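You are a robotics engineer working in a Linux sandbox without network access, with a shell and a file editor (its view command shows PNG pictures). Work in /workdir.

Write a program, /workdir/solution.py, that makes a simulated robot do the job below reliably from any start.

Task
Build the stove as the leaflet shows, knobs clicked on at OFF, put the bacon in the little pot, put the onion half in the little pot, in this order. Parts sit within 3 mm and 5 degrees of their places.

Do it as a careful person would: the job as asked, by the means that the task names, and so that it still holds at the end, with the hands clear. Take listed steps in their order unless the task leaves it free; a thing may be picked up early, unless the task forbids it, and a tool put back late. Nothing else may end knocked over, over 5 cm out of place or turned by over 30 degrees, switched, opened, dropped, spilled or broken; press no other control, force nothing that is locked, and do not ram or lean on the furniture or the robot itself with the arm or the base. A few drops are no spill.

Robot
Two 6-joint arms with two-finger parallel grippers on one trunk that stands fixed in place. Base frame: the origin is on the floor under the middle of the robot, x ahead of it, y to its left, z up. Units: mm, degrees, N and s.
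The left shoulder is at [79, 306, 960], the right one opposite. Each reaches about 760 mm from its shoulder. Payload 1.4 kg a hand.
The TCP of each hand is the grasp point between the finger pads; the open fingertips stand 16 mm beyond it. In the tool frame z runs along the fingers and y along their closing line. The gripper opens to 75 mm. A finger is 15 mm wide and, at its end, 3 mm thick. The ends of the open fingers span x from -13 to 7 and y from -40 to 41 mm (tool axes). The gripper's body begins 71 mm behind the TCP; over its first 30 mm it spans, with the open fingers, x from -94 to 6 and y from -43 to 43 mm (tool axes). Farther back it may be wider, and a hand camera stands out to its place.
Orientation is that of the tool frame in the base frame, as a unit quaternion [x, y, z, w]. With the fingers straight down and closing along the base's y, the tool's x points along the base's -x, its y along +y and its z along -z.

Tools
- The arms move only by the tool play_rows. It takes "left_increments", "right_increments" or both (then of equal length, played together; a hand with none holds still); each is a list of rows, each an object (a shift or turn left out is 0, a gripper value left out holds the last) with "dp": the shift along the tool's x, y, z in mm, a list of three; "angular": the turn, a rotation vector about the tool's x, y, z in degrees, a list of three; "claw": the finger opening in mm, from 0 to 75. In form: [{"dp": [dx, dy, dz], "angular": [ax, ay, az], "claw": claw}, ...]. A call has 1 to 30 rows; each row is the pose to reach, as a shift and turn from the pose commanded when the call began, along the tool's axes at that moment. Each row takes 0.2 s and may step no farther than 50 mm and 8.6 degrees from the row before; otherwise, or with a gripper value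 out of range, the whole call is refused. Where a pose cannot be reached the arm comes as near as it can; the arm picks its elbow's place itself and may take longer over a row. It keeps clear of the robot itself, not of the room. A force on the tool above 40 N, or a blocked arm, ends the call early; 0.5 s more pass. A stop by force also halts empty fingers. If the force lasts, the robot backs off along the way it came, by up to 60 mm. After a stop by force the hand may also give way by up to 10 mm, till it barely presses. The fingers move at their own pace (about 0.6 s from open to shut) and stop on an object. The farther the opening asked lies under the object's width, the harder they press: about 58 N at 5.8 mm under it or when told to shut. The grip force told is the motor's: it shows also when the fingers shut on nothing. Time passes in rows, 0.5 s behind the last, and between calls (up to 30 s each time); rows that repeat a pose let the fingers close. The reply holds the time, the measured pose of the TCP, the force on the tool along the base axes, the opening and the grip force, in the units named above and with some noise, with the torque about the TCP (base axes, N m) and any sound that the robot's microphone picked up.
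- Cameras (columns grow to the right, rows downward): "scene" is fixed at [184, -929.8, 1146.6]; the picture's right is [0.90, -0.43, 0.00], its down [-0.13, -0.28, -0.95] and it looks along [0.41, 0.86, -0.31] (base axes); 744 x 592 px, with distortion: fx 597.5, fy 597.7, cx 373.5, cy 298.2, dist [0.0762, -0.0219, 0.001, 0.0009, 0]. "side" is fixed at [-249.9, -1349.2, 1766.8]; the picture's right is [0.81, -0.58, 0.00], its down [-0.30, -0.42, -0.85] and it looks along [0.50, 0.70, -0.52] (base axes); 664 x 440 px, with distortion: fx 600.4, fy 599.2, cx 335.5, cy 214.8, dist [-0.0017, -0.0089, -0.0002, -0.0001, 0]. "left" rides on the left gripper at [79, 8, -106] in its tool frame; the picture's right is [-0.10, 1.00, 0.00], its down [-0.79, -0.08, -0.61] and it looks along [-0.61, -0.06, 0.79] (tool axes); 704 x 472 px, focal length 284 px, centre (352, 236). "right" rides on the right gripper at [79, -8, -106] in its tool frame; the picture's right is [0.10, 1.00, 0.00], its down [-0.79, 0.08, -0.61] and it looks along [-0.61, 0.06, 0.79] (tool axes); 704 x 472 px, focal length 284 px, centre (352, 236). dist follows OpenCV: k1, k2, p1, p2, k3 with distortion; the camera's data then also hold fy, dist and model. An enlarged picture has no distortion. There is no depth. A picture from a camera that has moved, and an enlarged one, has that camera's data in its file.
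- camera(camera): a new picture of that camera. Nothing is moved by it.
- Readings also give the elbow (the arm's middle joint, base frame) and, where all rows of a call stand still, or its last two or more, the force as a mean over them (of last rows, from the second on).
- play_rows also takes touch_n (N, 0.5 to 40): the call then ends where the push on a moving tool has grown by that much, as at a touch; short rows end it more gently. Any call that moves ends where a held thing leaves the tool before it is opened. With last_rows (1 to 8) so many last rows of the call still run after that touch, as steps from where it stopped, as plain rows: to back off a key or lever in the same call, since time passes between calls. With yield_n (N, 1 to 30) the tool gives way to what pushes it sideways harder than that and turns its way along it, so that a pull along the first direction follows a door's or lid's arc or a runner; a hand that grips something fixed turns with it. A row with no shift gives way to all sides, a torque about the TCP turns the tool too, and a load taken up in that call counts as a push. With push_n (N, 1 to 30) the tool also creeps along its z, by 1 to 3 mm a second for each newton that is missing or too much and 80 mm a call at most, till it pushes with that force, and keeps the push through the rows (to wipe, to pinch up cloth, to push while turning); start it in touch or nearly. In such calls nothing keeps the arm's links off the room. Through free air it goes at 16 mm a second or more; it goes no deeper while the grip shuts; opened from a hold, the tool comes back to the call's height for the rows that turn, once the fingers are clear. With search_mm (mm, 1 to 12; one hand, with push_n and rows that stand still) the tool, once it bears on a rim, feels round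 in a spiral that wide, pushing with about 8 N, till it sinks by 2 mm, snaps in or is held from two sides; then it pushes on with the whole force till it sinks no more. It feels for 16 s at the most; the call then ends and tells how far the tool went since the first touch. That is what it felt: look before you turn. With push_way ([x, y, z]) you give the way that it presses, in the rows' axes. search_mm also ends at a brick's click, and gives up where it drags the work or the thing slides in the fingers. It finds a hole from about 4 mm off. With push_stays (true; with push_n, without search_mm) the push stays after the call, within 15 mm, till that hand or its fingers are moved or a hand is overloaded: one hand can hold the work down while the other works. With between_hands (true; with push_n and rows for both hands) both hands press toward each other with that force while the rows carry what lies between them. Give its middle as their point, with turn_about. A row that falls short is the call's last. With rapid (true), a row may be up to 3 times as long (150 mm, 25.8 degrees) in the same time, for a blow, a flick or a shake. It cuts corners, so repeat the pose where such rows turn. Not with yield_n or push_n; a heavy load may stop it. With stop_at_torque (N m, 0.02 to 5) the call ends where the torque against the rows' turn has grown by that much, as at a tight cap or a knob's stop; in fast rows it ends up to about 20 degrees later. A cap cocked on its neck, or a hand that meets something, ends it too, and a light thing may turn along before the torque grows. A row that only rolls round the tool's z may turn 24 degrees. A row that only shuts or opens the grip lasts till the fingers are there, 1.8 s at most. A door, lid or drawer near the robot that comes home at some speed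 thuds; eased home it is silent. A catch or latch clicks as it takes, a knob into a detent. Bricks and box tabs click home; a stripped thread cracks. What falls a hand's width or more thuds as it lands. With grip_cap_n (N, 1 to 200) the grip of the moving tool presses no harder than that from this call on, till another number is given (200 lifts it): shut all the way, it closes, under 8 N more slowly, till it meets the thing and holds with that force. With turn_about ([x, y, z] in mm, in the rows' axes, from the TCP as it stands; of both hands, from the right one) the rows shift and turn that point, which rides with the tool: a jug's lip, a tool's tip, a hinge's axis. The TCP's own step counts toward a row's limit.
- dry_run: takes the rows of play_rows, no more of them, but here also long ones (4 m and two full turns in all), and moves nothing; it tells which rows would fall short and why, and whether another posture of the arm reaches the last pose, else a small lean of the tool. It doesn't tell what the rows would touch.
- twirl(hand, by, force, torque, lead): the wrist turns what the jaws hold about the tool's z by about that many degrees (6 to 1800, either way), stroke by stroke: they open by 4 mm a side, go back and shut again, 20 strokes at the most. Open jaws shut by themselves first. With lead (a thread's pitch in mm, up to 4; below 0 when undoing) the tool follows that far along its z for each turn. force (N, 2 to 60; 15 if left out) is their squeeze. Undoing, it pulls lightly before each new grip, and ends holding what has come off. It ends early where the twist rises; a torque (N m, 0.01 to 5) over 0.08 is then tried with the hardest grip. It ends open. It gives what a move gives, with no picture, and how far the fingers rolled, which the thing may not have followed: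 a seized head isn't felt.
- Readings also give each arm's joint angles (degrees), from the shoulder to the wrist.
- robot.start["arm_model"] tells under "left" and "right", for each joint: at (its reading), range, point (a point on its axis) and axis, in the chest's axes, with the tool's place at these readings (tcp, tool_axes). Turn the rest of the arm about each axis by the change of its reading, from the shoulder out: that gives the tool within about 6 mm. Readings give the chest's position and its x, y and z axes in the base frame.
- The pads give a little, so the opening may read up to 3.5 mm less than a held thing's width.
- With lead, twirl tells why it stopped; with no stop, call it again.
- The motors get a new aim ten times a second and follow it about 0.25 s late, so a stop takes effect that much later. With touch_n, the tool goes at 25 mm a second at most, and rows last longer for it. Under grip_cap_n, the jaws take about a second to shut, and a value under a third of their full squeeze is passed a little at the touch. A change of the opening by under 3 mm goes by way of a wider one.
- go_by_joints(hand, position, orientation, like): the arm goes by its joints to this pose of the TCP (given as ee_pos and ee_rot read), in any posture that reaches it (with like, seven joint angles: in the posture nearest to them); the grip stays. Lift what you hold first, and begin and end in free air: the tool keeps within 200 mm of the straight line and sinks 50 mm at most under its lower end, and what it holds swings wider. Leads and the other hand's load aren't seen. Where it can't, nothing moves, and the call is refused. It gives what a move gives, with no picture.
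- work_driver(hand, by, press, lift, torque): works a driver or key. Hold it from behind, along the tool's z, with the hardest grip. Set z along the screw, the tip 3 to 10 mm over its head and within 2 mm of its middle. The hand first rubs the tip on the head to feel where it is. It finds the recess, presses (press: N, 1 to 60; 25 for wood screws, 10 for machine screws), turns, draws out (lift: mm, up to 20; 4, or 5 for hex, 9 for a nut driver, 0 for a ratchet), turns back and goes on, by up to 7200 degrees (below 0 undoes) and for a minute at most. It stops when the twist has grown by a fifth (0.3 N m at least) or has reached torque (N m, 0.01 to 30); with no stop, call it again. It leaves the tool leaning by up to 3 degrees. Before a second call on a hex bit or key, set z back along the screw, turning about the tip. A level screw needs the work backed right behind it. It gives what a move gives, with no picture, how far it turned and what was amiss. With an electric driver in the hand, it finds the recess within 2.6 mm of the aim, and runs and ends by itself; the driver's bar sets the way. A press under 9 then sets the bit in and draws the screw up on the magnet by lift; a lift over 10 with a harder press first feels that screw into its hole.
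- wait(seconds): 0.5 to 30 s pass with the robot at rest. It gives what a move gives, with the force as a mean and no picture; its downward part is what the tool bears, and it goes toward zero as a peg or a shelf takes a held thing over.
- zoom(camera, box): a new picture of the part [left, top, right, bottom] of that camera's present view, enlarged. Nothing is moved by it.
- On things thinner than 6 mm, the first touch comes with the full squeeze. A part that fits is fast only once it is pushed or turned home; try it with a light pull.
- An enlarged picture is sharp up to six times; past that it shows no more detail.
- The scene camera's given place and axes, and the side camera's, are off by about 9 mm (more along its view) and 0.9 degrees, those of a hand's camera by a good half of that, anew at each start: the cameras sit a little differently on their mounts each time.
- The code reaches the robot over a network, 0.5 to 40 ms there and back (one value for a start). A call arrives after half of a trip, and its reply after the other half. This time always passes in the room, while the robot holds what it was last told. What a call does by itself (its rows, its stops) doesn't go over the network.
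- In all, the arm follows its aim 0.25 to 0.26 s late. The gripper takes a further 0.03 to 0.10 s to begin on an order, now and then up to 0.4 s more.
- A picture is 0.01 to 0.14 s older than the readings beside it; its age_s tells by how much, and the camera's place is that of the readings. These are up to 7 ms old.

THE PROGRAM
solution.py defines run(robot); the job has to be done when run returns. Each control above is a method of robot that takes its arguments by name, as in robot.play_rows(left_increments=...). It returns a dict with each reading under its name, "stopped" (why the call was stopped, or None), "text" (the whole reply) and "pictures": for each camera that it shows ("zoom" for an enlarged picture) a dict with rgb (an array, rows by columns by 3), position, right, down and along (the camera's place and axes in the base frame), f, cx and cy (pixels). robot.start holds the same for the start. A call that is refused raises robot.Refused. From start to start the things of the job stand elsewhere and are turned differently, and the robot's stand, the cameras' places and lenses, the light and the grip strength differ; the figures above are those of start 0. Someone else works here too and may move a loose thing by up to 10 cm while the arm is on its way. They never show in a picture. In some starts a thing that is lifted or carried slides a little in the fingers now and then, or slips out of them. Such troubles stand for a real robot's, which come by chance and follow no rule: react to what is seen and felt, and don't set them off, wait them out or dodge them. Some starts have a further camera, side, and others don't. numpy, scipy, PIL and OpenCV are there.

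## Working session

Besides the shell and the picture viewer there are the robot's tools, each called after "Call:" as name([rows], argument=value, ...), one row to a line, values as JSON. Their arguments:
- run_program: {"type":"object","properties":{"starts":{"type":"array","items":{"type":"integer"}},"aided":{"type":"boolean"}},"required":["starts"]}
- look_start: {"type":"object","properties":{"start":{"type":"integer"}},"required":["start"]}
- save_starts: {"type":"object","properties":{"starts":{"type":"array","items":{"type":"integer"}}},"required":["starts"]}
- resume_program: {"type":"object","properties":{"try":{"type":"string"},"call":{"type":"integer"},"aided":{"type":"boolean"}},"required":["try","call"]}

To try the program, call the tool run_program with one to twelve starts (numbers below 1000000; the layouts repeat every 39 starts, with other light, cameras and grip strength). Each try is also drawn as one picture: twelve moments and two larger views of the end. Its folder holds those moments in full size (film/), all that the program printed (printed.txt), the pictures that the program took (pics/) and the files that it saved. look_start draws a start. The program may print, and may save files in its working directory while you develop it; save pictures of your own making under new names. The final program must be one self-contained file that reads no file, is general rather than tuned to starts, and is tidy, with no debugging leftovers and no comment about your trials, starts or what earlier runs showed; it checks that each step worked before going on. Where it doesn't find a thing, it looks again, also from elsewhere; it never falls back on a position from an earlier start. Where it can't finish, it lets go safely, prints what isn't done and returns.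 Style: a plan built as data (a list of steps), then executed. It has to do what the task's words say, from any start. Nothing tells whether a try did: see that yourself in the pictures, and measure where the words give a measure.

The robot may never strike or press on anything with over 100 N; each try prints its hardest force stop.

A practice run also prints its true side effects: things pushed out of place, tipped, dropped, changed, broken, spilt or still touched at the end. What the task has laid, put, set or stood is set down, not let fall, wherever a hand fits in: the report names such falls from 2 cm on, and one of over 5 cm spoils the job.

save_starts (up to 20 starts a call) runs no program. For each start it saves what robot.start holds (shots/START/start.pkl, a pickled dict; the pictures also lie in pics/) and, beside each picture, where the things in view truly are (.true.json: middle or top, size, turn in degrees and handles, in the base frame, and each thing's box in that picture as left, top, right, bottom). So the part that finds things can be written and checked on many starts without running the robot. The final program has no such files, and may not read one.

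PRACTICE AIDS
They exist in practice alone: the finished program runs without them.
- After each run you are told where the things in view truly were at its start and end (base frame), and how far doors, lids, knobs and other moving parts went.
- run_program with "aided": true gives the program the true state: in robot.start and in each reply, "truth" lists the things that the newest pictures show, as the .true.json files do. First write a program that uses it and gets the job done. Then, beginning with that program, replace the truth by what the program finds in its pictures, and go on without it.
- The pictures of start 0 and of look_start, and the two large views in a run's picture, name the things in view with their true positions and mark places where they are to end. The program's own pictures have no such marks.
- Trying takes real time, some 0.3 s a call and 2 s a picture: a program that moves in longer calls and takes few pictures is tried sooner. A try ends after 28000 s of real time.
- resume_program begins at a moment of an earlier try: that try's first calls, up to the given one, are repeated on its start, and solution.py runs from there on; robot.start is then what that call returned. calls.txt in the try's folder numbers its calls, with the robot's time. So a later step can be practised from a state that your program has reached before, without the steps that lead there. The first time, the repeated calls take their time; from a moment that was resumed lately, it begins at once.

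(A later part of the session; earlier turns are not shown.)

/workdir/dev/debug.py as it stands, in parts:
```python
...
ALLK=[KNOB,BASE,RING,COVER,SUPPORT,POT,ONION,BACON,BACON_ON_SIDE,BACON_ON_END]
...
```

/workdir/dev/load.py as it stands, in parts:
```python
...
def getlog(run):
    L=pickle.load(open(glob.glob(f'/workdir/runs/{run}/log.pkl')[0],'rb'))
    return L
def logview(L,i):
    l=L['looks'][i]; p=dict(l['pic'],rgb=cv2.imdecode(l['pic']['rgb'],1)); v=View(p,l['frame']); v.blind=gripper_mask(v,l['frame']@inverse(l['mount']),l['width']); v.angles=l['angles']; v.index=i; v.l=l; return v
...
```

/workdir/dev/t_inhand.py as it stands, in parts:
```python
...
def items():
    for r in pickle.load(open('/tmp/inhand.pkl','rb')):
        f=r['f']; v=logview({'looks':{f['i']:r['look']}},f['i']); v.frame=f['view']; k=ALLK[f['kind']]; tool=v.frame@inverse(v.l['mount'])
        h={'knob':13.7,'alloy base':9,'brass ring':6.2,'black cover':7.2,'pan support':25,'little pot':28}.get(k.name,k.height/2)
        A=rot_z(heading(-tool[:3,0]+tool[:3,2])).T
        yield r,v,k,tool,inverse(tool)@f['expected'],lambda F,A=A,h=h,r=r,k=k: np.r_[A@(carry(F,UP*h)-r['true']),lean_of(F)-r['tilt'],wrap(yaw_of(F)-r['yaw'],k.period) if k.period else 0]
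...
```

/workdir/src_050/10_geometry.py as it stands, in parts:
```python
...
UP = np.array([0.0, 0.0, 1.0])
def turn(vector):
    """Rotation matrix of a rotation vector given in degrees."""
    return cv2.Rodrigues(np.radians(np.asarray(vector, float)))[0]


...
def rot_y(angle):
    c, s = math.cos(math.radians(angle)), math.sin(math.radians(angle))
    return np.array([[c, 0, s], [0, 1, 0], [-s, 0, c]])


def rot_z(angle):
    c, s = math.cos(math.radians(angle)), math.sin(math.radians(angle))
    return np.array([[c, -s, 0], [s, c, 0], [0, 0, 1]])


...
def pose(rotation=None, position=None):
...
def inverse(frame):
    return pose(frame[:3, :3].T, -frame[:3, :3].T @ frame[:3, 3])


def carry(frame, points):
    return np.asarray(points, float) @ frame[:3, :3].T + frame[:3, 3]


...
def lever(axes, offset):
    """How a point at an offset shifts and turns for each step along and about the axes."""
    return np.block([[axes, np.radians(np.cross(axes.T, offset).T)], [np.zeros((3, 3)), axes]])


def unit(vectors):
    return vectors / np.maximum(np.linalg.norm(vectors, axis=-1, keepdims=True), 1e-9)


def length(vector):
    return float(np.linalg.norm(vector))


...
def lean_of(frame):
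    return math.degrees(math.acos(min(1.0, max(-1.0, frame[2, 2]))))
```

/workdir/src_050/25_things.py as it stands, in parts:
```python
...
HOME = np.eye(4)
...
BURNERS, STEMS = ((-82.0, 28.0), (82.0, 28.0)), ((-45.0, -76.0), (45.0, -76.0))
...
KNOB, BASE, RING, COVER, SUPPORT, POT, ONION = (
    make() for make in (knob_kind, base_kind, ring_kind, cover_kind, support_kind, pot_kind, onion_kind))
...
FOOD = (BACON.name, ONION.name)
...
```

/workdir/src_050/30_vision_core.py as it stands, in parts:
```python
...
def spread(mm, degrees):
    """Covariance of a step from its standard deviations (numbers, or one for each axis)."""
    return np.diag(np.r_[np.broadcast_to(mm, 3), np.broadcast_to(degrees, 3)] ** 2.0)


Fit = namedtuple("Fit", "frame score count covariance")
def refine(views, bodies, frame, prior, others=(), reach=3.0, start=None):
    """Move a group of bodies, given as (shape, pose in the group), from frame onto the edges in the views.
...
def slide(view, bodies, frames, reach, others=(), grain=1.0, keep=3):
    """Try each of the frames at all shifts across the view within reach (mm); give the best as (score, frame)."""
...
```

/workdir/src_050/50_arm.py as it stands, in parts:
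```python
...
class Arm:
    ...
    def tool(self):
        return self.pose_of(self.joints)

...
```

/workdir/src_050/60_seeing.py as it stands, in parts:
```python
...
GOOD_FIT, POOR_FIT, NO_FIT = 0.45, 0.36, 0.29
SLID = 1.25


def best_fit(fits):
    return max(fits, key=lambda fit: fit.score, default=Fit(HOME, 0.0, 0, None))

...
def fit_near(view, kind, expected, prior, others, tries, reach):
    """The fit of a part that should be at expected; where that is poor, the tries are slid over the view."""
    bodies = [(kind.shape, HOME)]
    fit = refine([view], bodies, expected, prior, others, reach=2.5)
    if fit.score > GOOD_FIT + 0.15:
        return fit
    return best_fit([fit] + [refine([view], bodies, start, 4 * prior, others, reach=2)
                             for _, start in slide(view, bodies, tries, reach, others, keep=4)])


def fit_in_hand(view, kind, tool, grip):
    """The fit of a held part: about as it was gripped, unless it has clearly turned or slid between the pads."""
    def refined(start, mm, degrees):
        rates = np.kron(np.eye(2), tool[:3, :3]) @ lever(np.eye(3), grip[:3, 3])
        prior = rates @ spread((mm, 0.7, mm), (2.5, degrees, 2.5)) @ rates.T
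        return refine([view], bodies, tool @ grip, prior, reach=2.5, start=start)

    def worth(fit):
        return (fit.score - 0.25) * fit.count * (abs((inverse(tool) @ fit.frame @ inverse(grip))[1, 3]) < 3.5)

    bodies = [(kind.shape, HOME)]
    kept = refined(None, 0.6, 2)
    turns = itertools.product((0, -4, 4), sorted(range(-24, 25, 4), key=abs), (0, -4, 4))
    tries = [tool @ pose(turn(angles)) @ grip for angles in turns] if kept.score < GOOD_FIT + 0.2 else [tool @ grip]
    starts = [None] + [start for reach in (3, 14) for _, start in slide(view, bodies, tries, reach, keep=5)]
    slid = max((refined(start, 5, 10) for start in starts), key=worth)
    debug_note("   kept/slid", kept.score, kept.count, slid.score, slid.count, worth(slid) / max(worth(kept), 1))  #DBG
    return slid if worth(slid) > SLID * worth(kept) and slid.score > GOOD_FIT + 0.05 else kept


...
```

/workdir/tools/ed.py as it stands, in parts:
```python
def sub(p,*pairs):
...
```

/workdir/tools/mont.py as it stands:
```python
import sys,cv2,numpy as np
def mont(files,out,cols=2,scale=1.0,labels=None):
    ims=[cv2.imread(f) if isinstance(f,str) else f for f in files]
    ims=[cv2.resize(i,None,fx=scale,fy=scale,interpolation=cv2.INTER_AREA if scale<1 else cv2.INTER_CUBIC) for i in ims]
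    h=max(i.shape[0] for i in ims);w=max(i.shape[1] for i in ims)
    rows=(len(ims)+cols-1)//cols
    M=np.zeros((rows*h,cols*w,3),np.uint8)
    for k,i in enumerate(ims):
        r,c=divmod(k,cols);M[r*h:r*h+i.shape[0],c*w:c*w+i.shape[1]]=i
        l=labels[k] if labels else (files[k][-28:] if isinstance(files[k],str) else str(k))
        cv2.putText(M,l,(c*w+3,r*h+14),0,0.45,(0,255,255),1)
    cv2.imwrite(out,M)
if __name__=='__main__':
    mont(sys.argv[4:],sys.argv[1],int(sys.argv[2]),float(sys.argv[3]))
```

```bash
cd /workdir; export OMP_NUM_THREADS=1 OPENBLAS_NUM_THREADS=1; cat src/10_geometry.py | sed -n 1,99p; cat > dev/t_hand3.py <<'EOF'
"""cache first in-hand views with the true place of the part (calibration error taken from the next check's expected seat)"""
exec(open('/workdir/dev/load.py').read())
TN={'knob':'stove knob','alloy base':'alloy ring base','brass ring':'brass flame ring','black cover':'black flame cover','pan support':'pan support','little pot':'little pot','bacon':'bacon','onion half':'onion half'}
R=[]
for d in sorted(sum((glob.glob(f'/workdir/runs/{p}/log.pkl') for p in sys.argv[1:]),[])):
    run=d.split('/')[-2]; L=getlog(run); F=L['fits']
    def true(f,fr):
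        k=ALLK[f['kind']]; T=L['looks'][f['i']]['truth'] or []; c=carry(fr,UP*k.height/2)
        P=[t for t in T if t['name']==TN[k.name] and 'centre' in t]
        if not P: return None
        p=min(P,key=lambda t:length(np.array(t['centre'])-c)); return np.array(p['centre'],float),p['tilt'],c
    for n,f in enumerate(F):
        if f['what']!='in hand' or F[n-1]['what']=='in hand': continue
        k=ALLK[f['kind']]; a=true(f,f['frame'])
        if a is None: continue
        # calibration error: from the nearest check of a guided part by the same hand
        h=L['looks'][f['i']]['h']
        C=[g for g in F if g['what']=='check' and L['looks'][g['i']]['h']==h and ALLK[g['kind']].name not in FOOD and length((g['expected']-f['frame'])[:2,3])<35]
        if not C: continue
        g=min(C,key=lambda g:abs(g['i']-f['i']-.6)); T=L['looks'][g['i']]['truth']; st=[t for t in T if t['name']=='table stove']
        if not st: continue
        S=pose(rot_z(st[0]['yaw']),(*st[0]['centre'][:2],792))
        seats=[carry(S,np.r_[p,0]) for p in BURNERS+STEMS]; seat=min(seats,key=lambda s:length((s-g['expected'][:3,3])[:2]))
        cal=g['expected'][:3,3]-seat; cal[2]-={'knob':3,'alloy base':4.9,'brass ring':17,'black cover':24,'pan support':0,'little pot':49.5}[ALLK[g['kind']].name]
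        l=L['looks'][f['i']]; tool=f['view']@inverse(l['mount'])
        R.append(dict(run=run,i=f['i'],k=f['kind'],tool=tool,grip=inverse(tool)@f['expected'],view=f['view'],frame=f['frame'],score=f['score'],true=a[0]+cal,tl=a[1],look={x:y for x,y in l.items() if x!='truth'}))
pickle.dump(R,open('/tmp/hand3.pkl','wb')); print(len(R))
EOF
python dev/t_hand3.py '035_*' '038_*' '039_*' '047_*' '048_*' '050_*'; grep -n "Step(" src/*.py | head -20
```

```text
# ---------------------------------------------------------------- geometry

UP = np.array([0.0, 0.0, 1.0])


def turn(vector):
    """Rotation matrix of a rotation vector given in degrees."""
    return cv2.Rodrigues(np.radians(np.asarray(vector, float)))[0]


def rot_x(angle):
    c, s = math.cos(math.radians(angle)), math.sin(math.radians(angle))
    return np.array([[1, 0, 0], [0, c, -s], [0, s, c]])


def rot_y(angle):
    c, s = math.cos(math.radians(angle)), math.sin(math.radians(angle))
    return np.array([[c, 0, s], [0, 1, 0], [-s, 0, c]])


def rot_z(angle):
    c, s = math.cos(math.radians(angle)), math.sin(math.radians(angle))
    return np.array([[c, -s, 0], [s, c, 0], [0, 0, 1]])


def pointing(azimuth, tilt):
    """Tool axes with the fingers down, leant by tilt towards the azimuth and closing across it."""
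    return rot_z(azimuth) @ rot_y(180 - tilt)


def turn_of(rotation):
    """Rotation vector, in degrees, of a rotation matrix."""
    return np.degrees(Rotation.from_matrix(rotation).as_rotvec())


def pose(rotation=None, position=None):
    result = np.eye(4)
    if rotation is not None:
        result[:3, :3] = rotation
    if position is not None:
        result[:3, 3] = position
    return result


def shift(x=0.0, y=0.0, z=0.0):
    return pose(None, (x, y, z))


def inverse(frame):
    return pose(frame[:3, :3].T, -frame[:3, :3].T @ frame[:3, 3])


def carry(frame, points):
    return np.asarray(points, float) @ frame[:3, :3].T + frame[:3, 3]


def nudged(frame, step):
    """The frame shifted by step[:3] and turned about its own origin by step[3:], in the outer axes."""
    return pose(turn(step[3:]) @ frame[:3, :3], frame[:3, 3] + step[:3])


def difference(frame, start):
    """The step that nudged() needs to take start to frame."""
    return np.r_[frame[:3, 3] - start[:3, 3], turn_of(frame[:3, :3] @ start[:3, :3].T)]


def lever(axes, offset):
    """How a point at an offset shifts and turns for each step along and about the axes."""
    return np.block([[axes, np.radians(np.cross(axes.T, offset).T)], [np.zeros((3, 3)), axes]])


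def unit(vectors):
    return vectors / np.maximum(np.linalg.norm(vectors, axis=-1, keepdims=True), 1e-9)


def length(vector):
    return float(np.linalg.norm(vector))


def wrap(angle, period=360.0):
    return (angle + period / 2) % period - period / 2


def heading(vector):
    return math.degrees(math.atan2(vector[1], vector[0]))


def yaw_of(frame):
    return heading(frame[:3, 0])


def levelled(frame):
    return pose(rot_z(yaw_of(frame)), frame[:3, 3])


def lean_of(frame):
    return math.degrees(math.acos(min(1.0, max(-1.0, frame[2, 2]))))


792
src/90_run.py:8:    Step("click the left knob on at OFF", KNOB.name, shift(*STEMS[0], 3.3), 12.7),
src/90_run.py:9:    Step("click the right knob on at OFF", KNOB.name, shift(*STEMS[1], 3.3), 12.7),
src/90_run.py:10:    Step("put an alloy base on the left tube", BASE.name, shift(*BURNERS[0], 5.0), 14.2),
src/90_run.py:11:    Step("put an alloy base on the right tube", BASE.name, shift(*BURNERS[1], 5.0), 14.2),
src/90_run.py:12:    Step("put a brass ring on the left base", RING.name, shift(*BURNERS[0], 16.6), 6.6),
src/90_run.py:13:    Step("put a brass ring on the right base", RING.name, shift(*BURNERS[1], 16.6), 6.6),
src/90_run.py:14:    Step("put a black cover on the left ring", COVER.name, shift(*BURNERS[0], 23.8), 4.5),
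src/90_run.py:15:    Step("put a black cover on the right ring", COVER.name, shift(*BURNERS[1], 23.8), 4.5),
src/90_run.py:16:    Step("put a pan support round the left burner", SUPPORT.name, shift(*BURNERS[0], 0.0), 4.9),
src/90_run.py:17:    Step("put a pan support round the right burner", SUPPORT.name, shift(*BURNERS[1], 0.0), 4.9),
src/90_run.py:18:    Step("put the little pot on the right support", POT.name, shift(*BURNERS[1], 49.9), 0.0),
src/90_run.py:19:    Step("put the bacon in the little pot", BACON.name, None, 0.0),
src/90_run.py:20:    Step("put the onion half in the little pot", ONION.name, None, 0.0),
src/90_run.py:21:    Step("see that the little pot still sits right", POT.name, shift(*BURNERS[1], 49.9), 0.0, True),
```

```bash
cd /workdir; export OMP_NUM_THREADS=1 OPENBLAS_NUM_THREADS=1; cat > dev/t_hand4.py <<'EOF'
"""recompute in-hand fits: kept and several slid variants; usage: part nparts"""
exec(open('/workdir/dev/load.py').read())
R=pickle.load(open('/tmp/hand3.pkl','rb')); part,n=int(sys.argv[1]),int(sys.argv[2]); out=[]
def fits(view,kind,tool,grip):
    bodies=[(kind.shape,HOME)]; expected=tool@grip
    sight=unit(carry(expected,UP*kind.height/2)-view.frame[:3,3]); 
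    def prior_of(mm,deg,depth=None):
        rates=np.kron(np.eye(2),tool[:3,:3])@lever(np.eye(3),grip[:3,3])
        prior=rates@spread((mm,0.7,mm),(2.5,deg,2.5))@rates.T
        if depth:
            row=np.r_[sight,np.radians(np.cross(expected[:3,2]*kind.height/2,sight))]
            prior=np.linalg.inv(np.linalg.inv(prior)+np.outer(row,row)/depth**2)
        return prior
    def refined(start,*a): return refine([view],bodies,expected,prior_of(*a),reach=2.5,start=start)
    kept=refined(None,.6,2)
    turns=itertools.product((0,-4,4),sorted(range(-24,25,4),key=abs),(0,-4,4))
    tries=[tool@pose(turn(a))@grip for a in turns] if kept.score<GOOD_FIT+.2 else [expected]
    starts=[None]+[s for reach in (3,14) for _,s in slide(view,bodies,tries,reach,keep=5)]
    res=dict(kept=kept,old=[refined(s,5,10) for s in starts])
    for d in (1.2,0.6): res[d]=[refined(s,5,10,d) for s in starts]
    return res
t0=time.time()
for j,r in enumerate(R):
    if j%n!=part: continue
    v=logview(dict(looks=[r['look']]),0); v.frame=r['view']
    out.append((j,{k:(tuple(f) if k=='kept' else [tuple(x) for x in f]) for k,f in fits(v,ALLK[r['k']],r['tool'],r['grip']).items()}))
pickle.dump(out,open(f'/tmp/hand4_{part}.pkl','wb')); print(len(out),time.time()-t0)
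EOF
(python dev/t_hand4.py 0 2 & python dev/t_hand4.py 1 2; wait)
```

```text
396 161.1914200782776
396 161.77546882629395
```

```bash
cd /workdir; export OMP_NUM_THREADS=1 OPENBLAS_NUM_THREADS=1; ls -la /tmp/hand4_*.pkl; cat > dev/t_hand5.py <<'EOF'
exec(open('/workdir/dev/load.py').read())
R=pickle.load(open('/tmp/hand3.pkl','rb')); O=dict(sum((pickle.load(open(f'/tmp/hand4_{p}.pkl','rb')) for p in (0,1)),[]))
def choose(j,variant,slidk=1.25,lim=None):
    r=R[j]; tool,grip=r['tool'],r['grip']; k=ALLK[r['k']]; o=O[j]; kept=Fit(*o['kept'])
    if variant is None: return kept
    c0=carry(tool@grip,UP*k.height/2); sight=unit(c0-r['view'][:3,3])
    def worth(f):
        ok=abs((inverse(tool)@f.frame@inverse(grip))[1,3])<3.5
        if lim: ok=ok and abs(sight@(carry(f.frame,UP*k.height/2)-c0))<lim
        return (f.score-.25)*f.count*ok
    slid=max((Fit(*f) for f in o[variant]),key=worth)
    return slid if worth(slid)>slidk*worth(kept) and slid.score>GOOD_FIT+.05 else kept
def errs(j,f):
    r=R[j]; k=ALLK[r['k']]; tool=r['tool']; ah=unit((tool[:3,2]-tool[:3,0])*[1,1,0])
    e=carry(f.frame,UP*k.height/2)-r['true']; return np.array([ah@e,np.cross(UP,ah)@e,e[2],lean_of(f.frame)-r['tl'],f.score])
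V=[(None,),('old',),('old',1.25,4),(1.2,),(0.6,),(1.2,1.25,4),(0.6,1.25,4),(0.6,1.15,4)]
if __name__=='__main__':
  for name in ('knob','alloy base','brass ring','black cover','pan support','little pot','bacon','onion half'):
    J=[j for j,r in enumerate(R) if ALLK[r['k']].name==name]
    E0=np.array([errs(j,choose(j,'old')) for j in J]); med=np.median(E0,0)
    print(name,len(J),'median',med[:4])
    for v in V:
        E=np.array([errs(j,choose(j,*v)) for j in J]); a=np.abs(E[:,0]-med[0]); z=np.abs(E[:,2]-med[2])
        print('   %-18s'%str(v),'ahead rms %.2f >2.5:%d >4:%d'%(np.sqrt((np.minimum(a,8)**2).mean()),(a>2.5).sum(),(a>4).sum()),' z rms %.2f >2.5:%d'%(np.sqrt((np.minimum(z,8)**2).mean()),(z>2.5).sum()),' lean>4:%d'%(np.abs(E[:,3])>4).sum(),' poor:%d'%(E[:,4]<GOOD_FIT).sum())
EOF
python dev/t_hand5.py
```

```text
-rw-r--r-- 1 agent agent 5428604 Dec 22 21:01 /tmp/hand4_0.pkl
-rw-r--r-- 1 agent agent 5362571 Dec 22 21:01 /tmp/hand4_1.pkl
knob 116 median [ 0.36 -0.53 -0.89  0.41]
   (None,)            ahead rms 1.03 >2.5:3 >4:0  z rms 1.69 >2.5:10  lean>4:0  poor:0
   ('old',)           ahead rms 1.02 >2.5:3 >4:0  z rms 1.65 >2.5:10  lean>4:0  poor:0
   ('old', 1.25, 4)   ahead rms 1.02 >2.5:3 >4:0  z rms 1.65 >2.5:10  lean>4:0  poor:0
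   (1.2,)             ahead rms 1.02 >2.5:3 >4:0  z rms 1.69 >2.5:10  lean>4:0  poor:0
   (0.6,)             ahead rms 1.03 >2.5:3 >4:0  z rms 1.69 >2.5:10  lean>4:0  poor:0
   (1.2, 1.25, 4)     ahead rms 1.02 >2.5:3 >4:0  z rms 1.69 >2.5:10  lean>4:0  poor:0
   (0.6, 1.25, 4)     ahead rms 1.03 >2.5:3 >4:0  z rms 1.69 >2.5:10  lean>4:0  poor:0
   (0.6, 1.15, 4)     ahead rms 1.03 >2.5:3 >4:0  z rms 1.69 >2.5:10  lean>4:0  poor:0
alloy base 114 median [-0.22  0.62 -1.26  0.29]
   (None,)            ahead rms 0.96 >2.5:2 >4:0  z rms 0.86 >2.5:1  lean>4:0  poor:1
   ('old',)           ahead rms 0.95 >2.5:2 >4:0  z rms 0.84 >2.5:1  lean>4:0  poor:0
   ('old', 1.25, 4)   ahead rms 0.95 >2.5:2 >4:0  z rms 0.84 >2.5:1  lean>4:0  poor:0
   (1.2,)             ahead rms 0.94 >2.5:2 >4:0  z rms 0.84 >2.5:1  lean>4:0  poor:0
   (0.6,)             ahead rms 0.94 >2.5:1 >4:0  z rms 0.85 >2.5:1  lean>4:0  poor:0
   (1.2, 1.25, 4)     ahead rms 0.94 >2.5:2 >4:0  z rms 0.84 >2.5:1  lean>4:0  poor:0
   (0.6, 1.25, 4)     ahead rms 0.94 >2.5:1 >4:0  z rms 0.85 >2.5:1  lean>4:0  poor:0
   (0.6, 1.15, 4)     ahead rms 0.94 >2.5:1 >4:0  z rms 0.85 >2.5:1  lean>4:0  poor:0
brass ring 123 median [-0.68 -0.15 -0.41  0.33]
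   (None,)            ahead rms 1.09 >2.5:4 >4:1  z rms 0.92 >2.5:3  lean>4:4  poor:0
   ('old',)           ahead rms 1.36 >2.5:7 >4:3  z rms 0.90 >2.5:2  lean>4:3  poor:0
   ('old', 1.25, 4)   ahead rms 1.11 >2.5:5 >4:1  z rms 0.89 >2.5:2  lean>4:3  poor:0
   (1.2,)             ahead rms 1.09 >2.5:4 >4:1  z rms 0.89 >2.5:2  lean>4:3  poor:0
   (0.6,)             ahead rms 1.09 >2.5:4 >4:1  z rms 0.89 >2.5:2  lean>4:3  poor:0
   (1.2, 1.25, 4)     ahead rms 1.09 >2.5:4 >4:1  z rms 0.89 >2.5:2  lean>4:3  poor:0
   (0.6, 1.25, 4)     ahead rms 1.09 >2.5:4 >4:1  z rms 0.89 >2.5:2  lean>4:3  poor:0
   (0.6, 1.15, 4)     ahead rms 1.09 >2.5:4 >4:1  z rms 1.02 >2.5:4  lean>4:5  poor:0
black cover 126 median [-0.57 -0.97 -1.02  0.41]
   (None,)            ahead rms 0.99 >2.5:4 >4:0  z rms 1.04 >2.5:4  lean>4:5  poor:5
   ('old',)           ahead rms 2.11 >2.5:13 >4:10  z rms 0.92 >2.5:2  lean>4:0  poor:0
   ('old', 1.25, 4)   ahead rms 1.14 >2.5:6 >4:1  z rms 0.91 >2.5:2  lean>4:0  poor:1
   (1.2,)             ahead rms 1.05 >2.5:6 >4:0  z rms 0.93 >2.5:3  lean>4:0  poor:0
   (0.6,)             ahead rms 0.95 >2.5:2 >4:0  z rms 0.94 >2.5:3  lean>4:0  poor:0
   (1.2, 1.25, 4)     ahead rms 1.05 >2.5:6 >4:0  z rms 0.93 >2.5:3  lean>4:0  poor:0
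   (0.6, 1.25, 4)     ahead rms 0.95 >2.5:2 >4:0  z rms 0.94 >2.5:3  lean>4:0  poor:0
   (0.6, 1.15, 4)     ahead rms 0.96 >2.5:2 >4:0  z rms 0.94 >2.5:3  lean>4:0  poor:0
pan support 114 median [-0.27  0.87 -0.11 -0.23]
   (None,)            ahead rms 1.31 >2.5:4 >4:0  z rms 0.76 >2.5:0  lean>4:0  poor:0
   ('old',)           ahead rms 1.31 >2.5:4 >4:0  z rms 0.76 >2.5:0  lean>4:0  poor:0
   ('old', 1.25, 4)   ahead rms 1.31 >2.5:4 >4:0  z rms 0.76 >2.5:0  lean>4:0  poor:0
   (1.2,)             ahead rms 1.31 >2.5:4 >4:0  z rms 0.76 >2.5:0  lean>4:0  poor:0
   (0.6,)             ahead rms 1.31 >2.5:4 >4:0  z rms 0.76 >2.5:0  lean>4:0  poor:0
   (1.2, 1.25, 4)     ahead rms 1.31 >2.5:4 >4:0  z rms 0.76 >2.5:0  lean>4:0  poor:0
   (0.6, 1.25, 4)     ahead rms 1.31 >2.5:4 >4:0  z rms 0.76 >2.5:0  lean>4:0  poor:0
   (0.6, 1.15, 4)     ahead rms 1.31 >2.5:4 >4:0  z rms 0.76 >2.5:0  lean>4:0  poor:0
little pot 98 median [-0.8  -1.74 -1.09  0.26]
   (None,)            ahead rms 1.89 >2.5:10 >4:5  z rms 2.08 >2.5:15  lean>4:2  poor:20
   ('old',)           ahead rms 1.24 >2.5:6 >4:0  z rms 1.65 >2.5:10  lean>4:1  poor:4
   ('old', 1.25, 4)   ahead rms 1.96 >2.5:10 >4:4  z rms 1.99 >2.5:14  lean>4:2  poor:11
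   (1.2,)             ahead rms 1.24 >2.5:5 >4:1  z rms 1.66 >2.5:10  lean>4:1  poor:3
   (0.6,)             ahead rms 1.83 >2.5:9 >4:4  z rms 1.84 >2.5:13  lean>4:2  poor:6
   (1.2, 1.25, 4)     ahead rms 1.76 >2.5:10 >4:5  z rms 1.90 >2.5:13  lean>4:2  poor:7
   (0.6, 1.25, 4)     ahead rms 1.83 >2.5:9 >4:4  z rms 1.84 >2.5:13  lean>4:2  poor:6
   (0.6, 1.15, 4)     ahead rms 1.84 >2.5:9 >4:4  z rms 1.85 >2.5:14  lean>4:2  poor:6
bacon 52 median [ 1.36 -0.73 -2.05  0.23]
   (None,)            ahead rms 1.85 >2.5:11 >4:0  z rms 1.21 >2.5:2  lean>4:2  poor:0
   ('old',)           ahead rms 2.33 >2.5:16 >4:3  z rms 1.60 >2.5:7  lean>4:11  poor:0
   ('old', 1.25, 4)   ahead rms 1.99 >2.5:11 >4:1  z rms 1.38 >2.5:5  lean>4:7  poor:0
   (1.2,)             ahead rms 1.93 >2.5:11 >4:1  z rms 1.41 >2.5:5  lean>4:6  poor:0
   (0.6,)             ahead rms 1.84 >2.5:10 >4:0  z rms 1.27 >2.5:3  lean>4:4  poor:0
   (1.2, 1.25, 4)     ahead rms 1.93 >2.5:11 >4:1  z rms 1.41 >2.5:5  lean>4:6  poor:0
   (0.6, 1.25, 4)     ahead rms 1.84 >2.5:10 >4:0  z rms 1.27 >2.5:3  lean>4:4  poor:0
   (0.6, 1.15, 4)     ahead rms 1.87 >2.5:10 >4:0  z rms 1.43 >2.5:5  lean>4:8  poor:0
onion half 49 median [ 0.08 -1.39 -1.06  0.42]
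   (None,)            ahead rms 1.12 >2.5:2 >4:0  z rms 0.78 >2.5:0  lean>4:0  poor:1
   ('old',)           ahead rms 1.06 >2.5:2 >4:0  z rms 0.82 >2.5:0  lean>4:0  poor:1
   ('old', 1.25, 4)   ahead rms 1.06 >2.5:2 >4:0  z rms 0.82 >2.5:0  lean>4:0  poor:1
   (1.2,)             ahead rms 1.08 >2.5:2 >4:0  z rms 0.82 >2.5:0  lean>4:1  poor:1
   (0.6,)             ahead rms 1.12 >2.5:2 >4:0  z rms 0.79 >2.5:0  lean>4:1  poor:1
   (1.2, 1.25, 4)     ahead rms 1.08 >2.5:2 >4:0  z rms 0.82 >2.5:0  lean>4:1  poor:1
   (0.6, 1.25, 4)     ahead rms 1.12 >2.5:2 >4:0  z rms 0.79 >2.5:0  lean>4:1  poor:1
   (0.6, 1.15, 4)     ahead rms 1.11 >2.5:2 >4:0  z rms 0.80 >2.5:0  lean>4:1  poor:1
```

```bash
cd /workdir; export OMP_NUM_THREADS=1 OPENBLAS_NUM_THREADS=1
cd tools && python - <<'EOF'
from ed import sub
sub('60_seeing.py',
('''    """The fit of a held part: about as it was gripped, unless it has clearly turned or slid between the pads."""
    def refined(start, mm, degrees):
        rates = np.kron(np.eye(2), tool[:3, :3]) @ lever(np.eye(3), grip[:3, 3])
        prior = rates @ spread((mm, 0.7, mm), (2.5, degrees, 2.5)) @ rates.T
''','''    """The fit of a held part: about as it was gripped, unless it has clearly turned or slid between the pads.

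    How far away a small part is hardly shows, so this is let change only about as much as sliding down changes it.
    """
    def refined(start, mm, degrees):
        rates = np.kron(np.eye(2), tool[:3, :3]) @ lever(SIGHT_AXES, grip[:3, 3])
        prior = rates @ spread((mm, 0.7, min(mm, depth)), (2.5, degrees, 2.5)) @ rates.T
'''),
('''    bodies = [(kind.shape, HOME)]
    kept = refined(None, 0.6, 2)
''','''    bodies = [(kind.shape, HOME)]
    depth = math.inf if kind is POT else 0.6 + 4 * (tool[2, :3] @ SIGHT_AXES[:, 2]) ** 2
    kept = refined(None, 0.6, 2)
'''),
('''SLID = 1.25
''','''SLID = 1.25

# The tool's axes, turned so that z runs from the hand's camera to the TCP.
SIGHT_AXES = rot_y(-37)
'''))
EOF
cd ..; cat > dev/t_hand6.py <<'EOF'
"""current fit_in_hand on the cached set; usage: part nparts | show"""
exec(open('/workdir/dev/load.py').read())
R=pickle.load(open('/tmp/hand3.pkl','rb'))
if sys.argv[1]!='show':
    part,n=int(sys.argv[1]),int(sys.argv[2]); out=[]
    for j,r in enumerate(R):
        if j%n!=part: continue
        v=logview(dict(looks=[r['look']]),0); v.frame=r['view']
        out.append((j,tuple(fit_in_hand(v,ALLK[r['k']],r['tool'],r['grip']))))
    pickle.dump(out,open(f'/tmp/hand6_{part}.pkl','wb'))
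else:
    N=dict(sum((pickle.load(open(f'/tmp/hand6_{p}.pkl','rb')) for p in (0,1)),[]))
    __name__='x'; exec(open('/workdir/dev/t_hand5.py').read())
    for name in ('knob','alloy base','brass ring','black cover','pan support','little pot','bacon','onion half'):
        J=[j for j,r in enumerate(R) if ALLK[r['k']].name==name]
        E0=np.array([errs(j,choose(j,'old')) for j in J]); med=np.median(E0,0)
        for v,E in (('old',E0),('new',np.array([errs(j,Fit(*N[j])) for j in J]))):
            a=np.abs(E[:,0]-med[0]); z=np.abs(E[:,2]-med[2])
            print('%-12s %s'%(name,v),'ahead rms %.2f >2.5:%d >4:%d'%(np.sqrt((np.minimum(a,8)**2).mean()),(a>2.5).sum(),(a>4).sum()),' z rms %.2f >2.5:%d'%(np.sqrt((np.minimum(z,8)**2).mean()),(z>2.5).sum()),' lean>4:%d'%(np.abs(E[:,3])>4).sum(),' poor:%d'%(E[:,4]<GOOD_FIT).sum())
        for j,e in zip(J,E):
            if abs(e[0]-med[0])>3.5 or e[4]<GOOD_FIT: print('      ',R[j]['run'],'t%.0f'%(180-lean_of(R[j]['tool'])),e-np.r_[med[:3],0,0])
EOF
(python dev/t_hand6.py 0 2 & python dev/t_hand6.py 1 2; wait); python dev/t_hand6.py show
```

```text
knob         old ahead rms 1.02 >2.5:3 >4:0  z rms 1.65 >2.5:10  lean>4:0  poor:0
knob         new ahead rms 1.02 >2.5:3 >4:0  z rms 1.65 >2.5:10  lean>4:0  poor:0
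       050_start481 t37 [-3.61 -1.81 -0.33  0.66  0.68]
alloy base   old ahead rms 0.95 >2.5:2 >4:0  z rms 0.84 >2.5:1  lean>4:0  poor:0
alloy base   new ahead rms 0.94 >2.5:2 >4:0  z rms 0.84 >2.5:1  lean>4:0  poor:0
brass ring   old ahead rms 1.36 >2.5:7 >4:3  z rms 0.90 >2.5:2  lean>4:3  poor:0
brass ring   new ahead rms 1.10 >2.5:5 >4:1  z rms 0.89 >2.5:2  lean>4:3  poor:0
       047_start351 t53 [-4.56 -1.22 -0.67 -0.15  0.62]
black cover  old ahead rms 2.11 >2.5:13 >4:10  z rms 0.92 >2.5:2  lean>4:0  poor:0
black cover  new ahead rms 1.05 >2.5:5 >4:0  z rms 0.90 >2.5:2  lean>4:0  poor:0
       050_start468 t53 [-3.85 -0.31 -0.04  0.67  0.71]
pan support  old ahead rms 1.31 >2.5:4 >4:0  z rms 0.76 >2.5:0  lean>4:0  poor:0
pan support  new ahead rms 1.31 >2.5:4 >4:0  z rms 0.76 >2.5:0  lean>4:0  poor:0
little pot   old ahead rms 1.24 >2.5:6 >4:0  z rms 1.65 >2.5:10  lean>4:1  poor:4
little pot   new ahead rms 1.24 >2.5:6 >4:0  z rms 1.65 >2.5:10  lean>4:1  poor:4
       038_start185 t52 [1.58 0.85 3.11 0.73 0.44]
       047_start341 t51 [-0.02  0.22  3.19  2.52  0.44]
       047_start341 t51 [ 1.46 -1.53  4.6   4.84  0.37]
       047_start341 t52 [ 3.58 -1.07 -1.08 -0.39  0.56]
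       047_start351 t52 [ 0.29 -1.33  0.07 -0.41  0.44]
       047_start351 t52 [ 3.88  1.98 -2.2   1.71  0.52]
bacon        old ahead rms 2.33 >2.5:16 >4:3  z rms 1.60 >2.5:7  lean>4:11  poor:0
bacon        new ahead rms 1.79 >2.5:10 >4:0  z rms 1.23 >2.5:2  lean>4:3  poor:0
       035_start80 t46 [-3.79  2.61  1.04  3.85  0.77]
       038_start192 t53 [-3.65 -0.4   1.   -2.21  0.7 ]
       039_start158 t48 [-3.61  0.25 -0.66  5.44  0.71]
       047_start392 t45 [-3.78  1.72  1.67  0.74  0.71]
onion half   old ahead rms 1.06 >2.5:2 >4:0  z rms 0.82 >2.5:0  lean>4:0  poor:1
onion half   new ahead rms 1.09 >2.5:2 >4:0  z rms 0.83 >2.5:0  lean>4:1  poor:1
       035_start85 t44 [-0.18 -1.21 -0.65  3.62  0.44]
```

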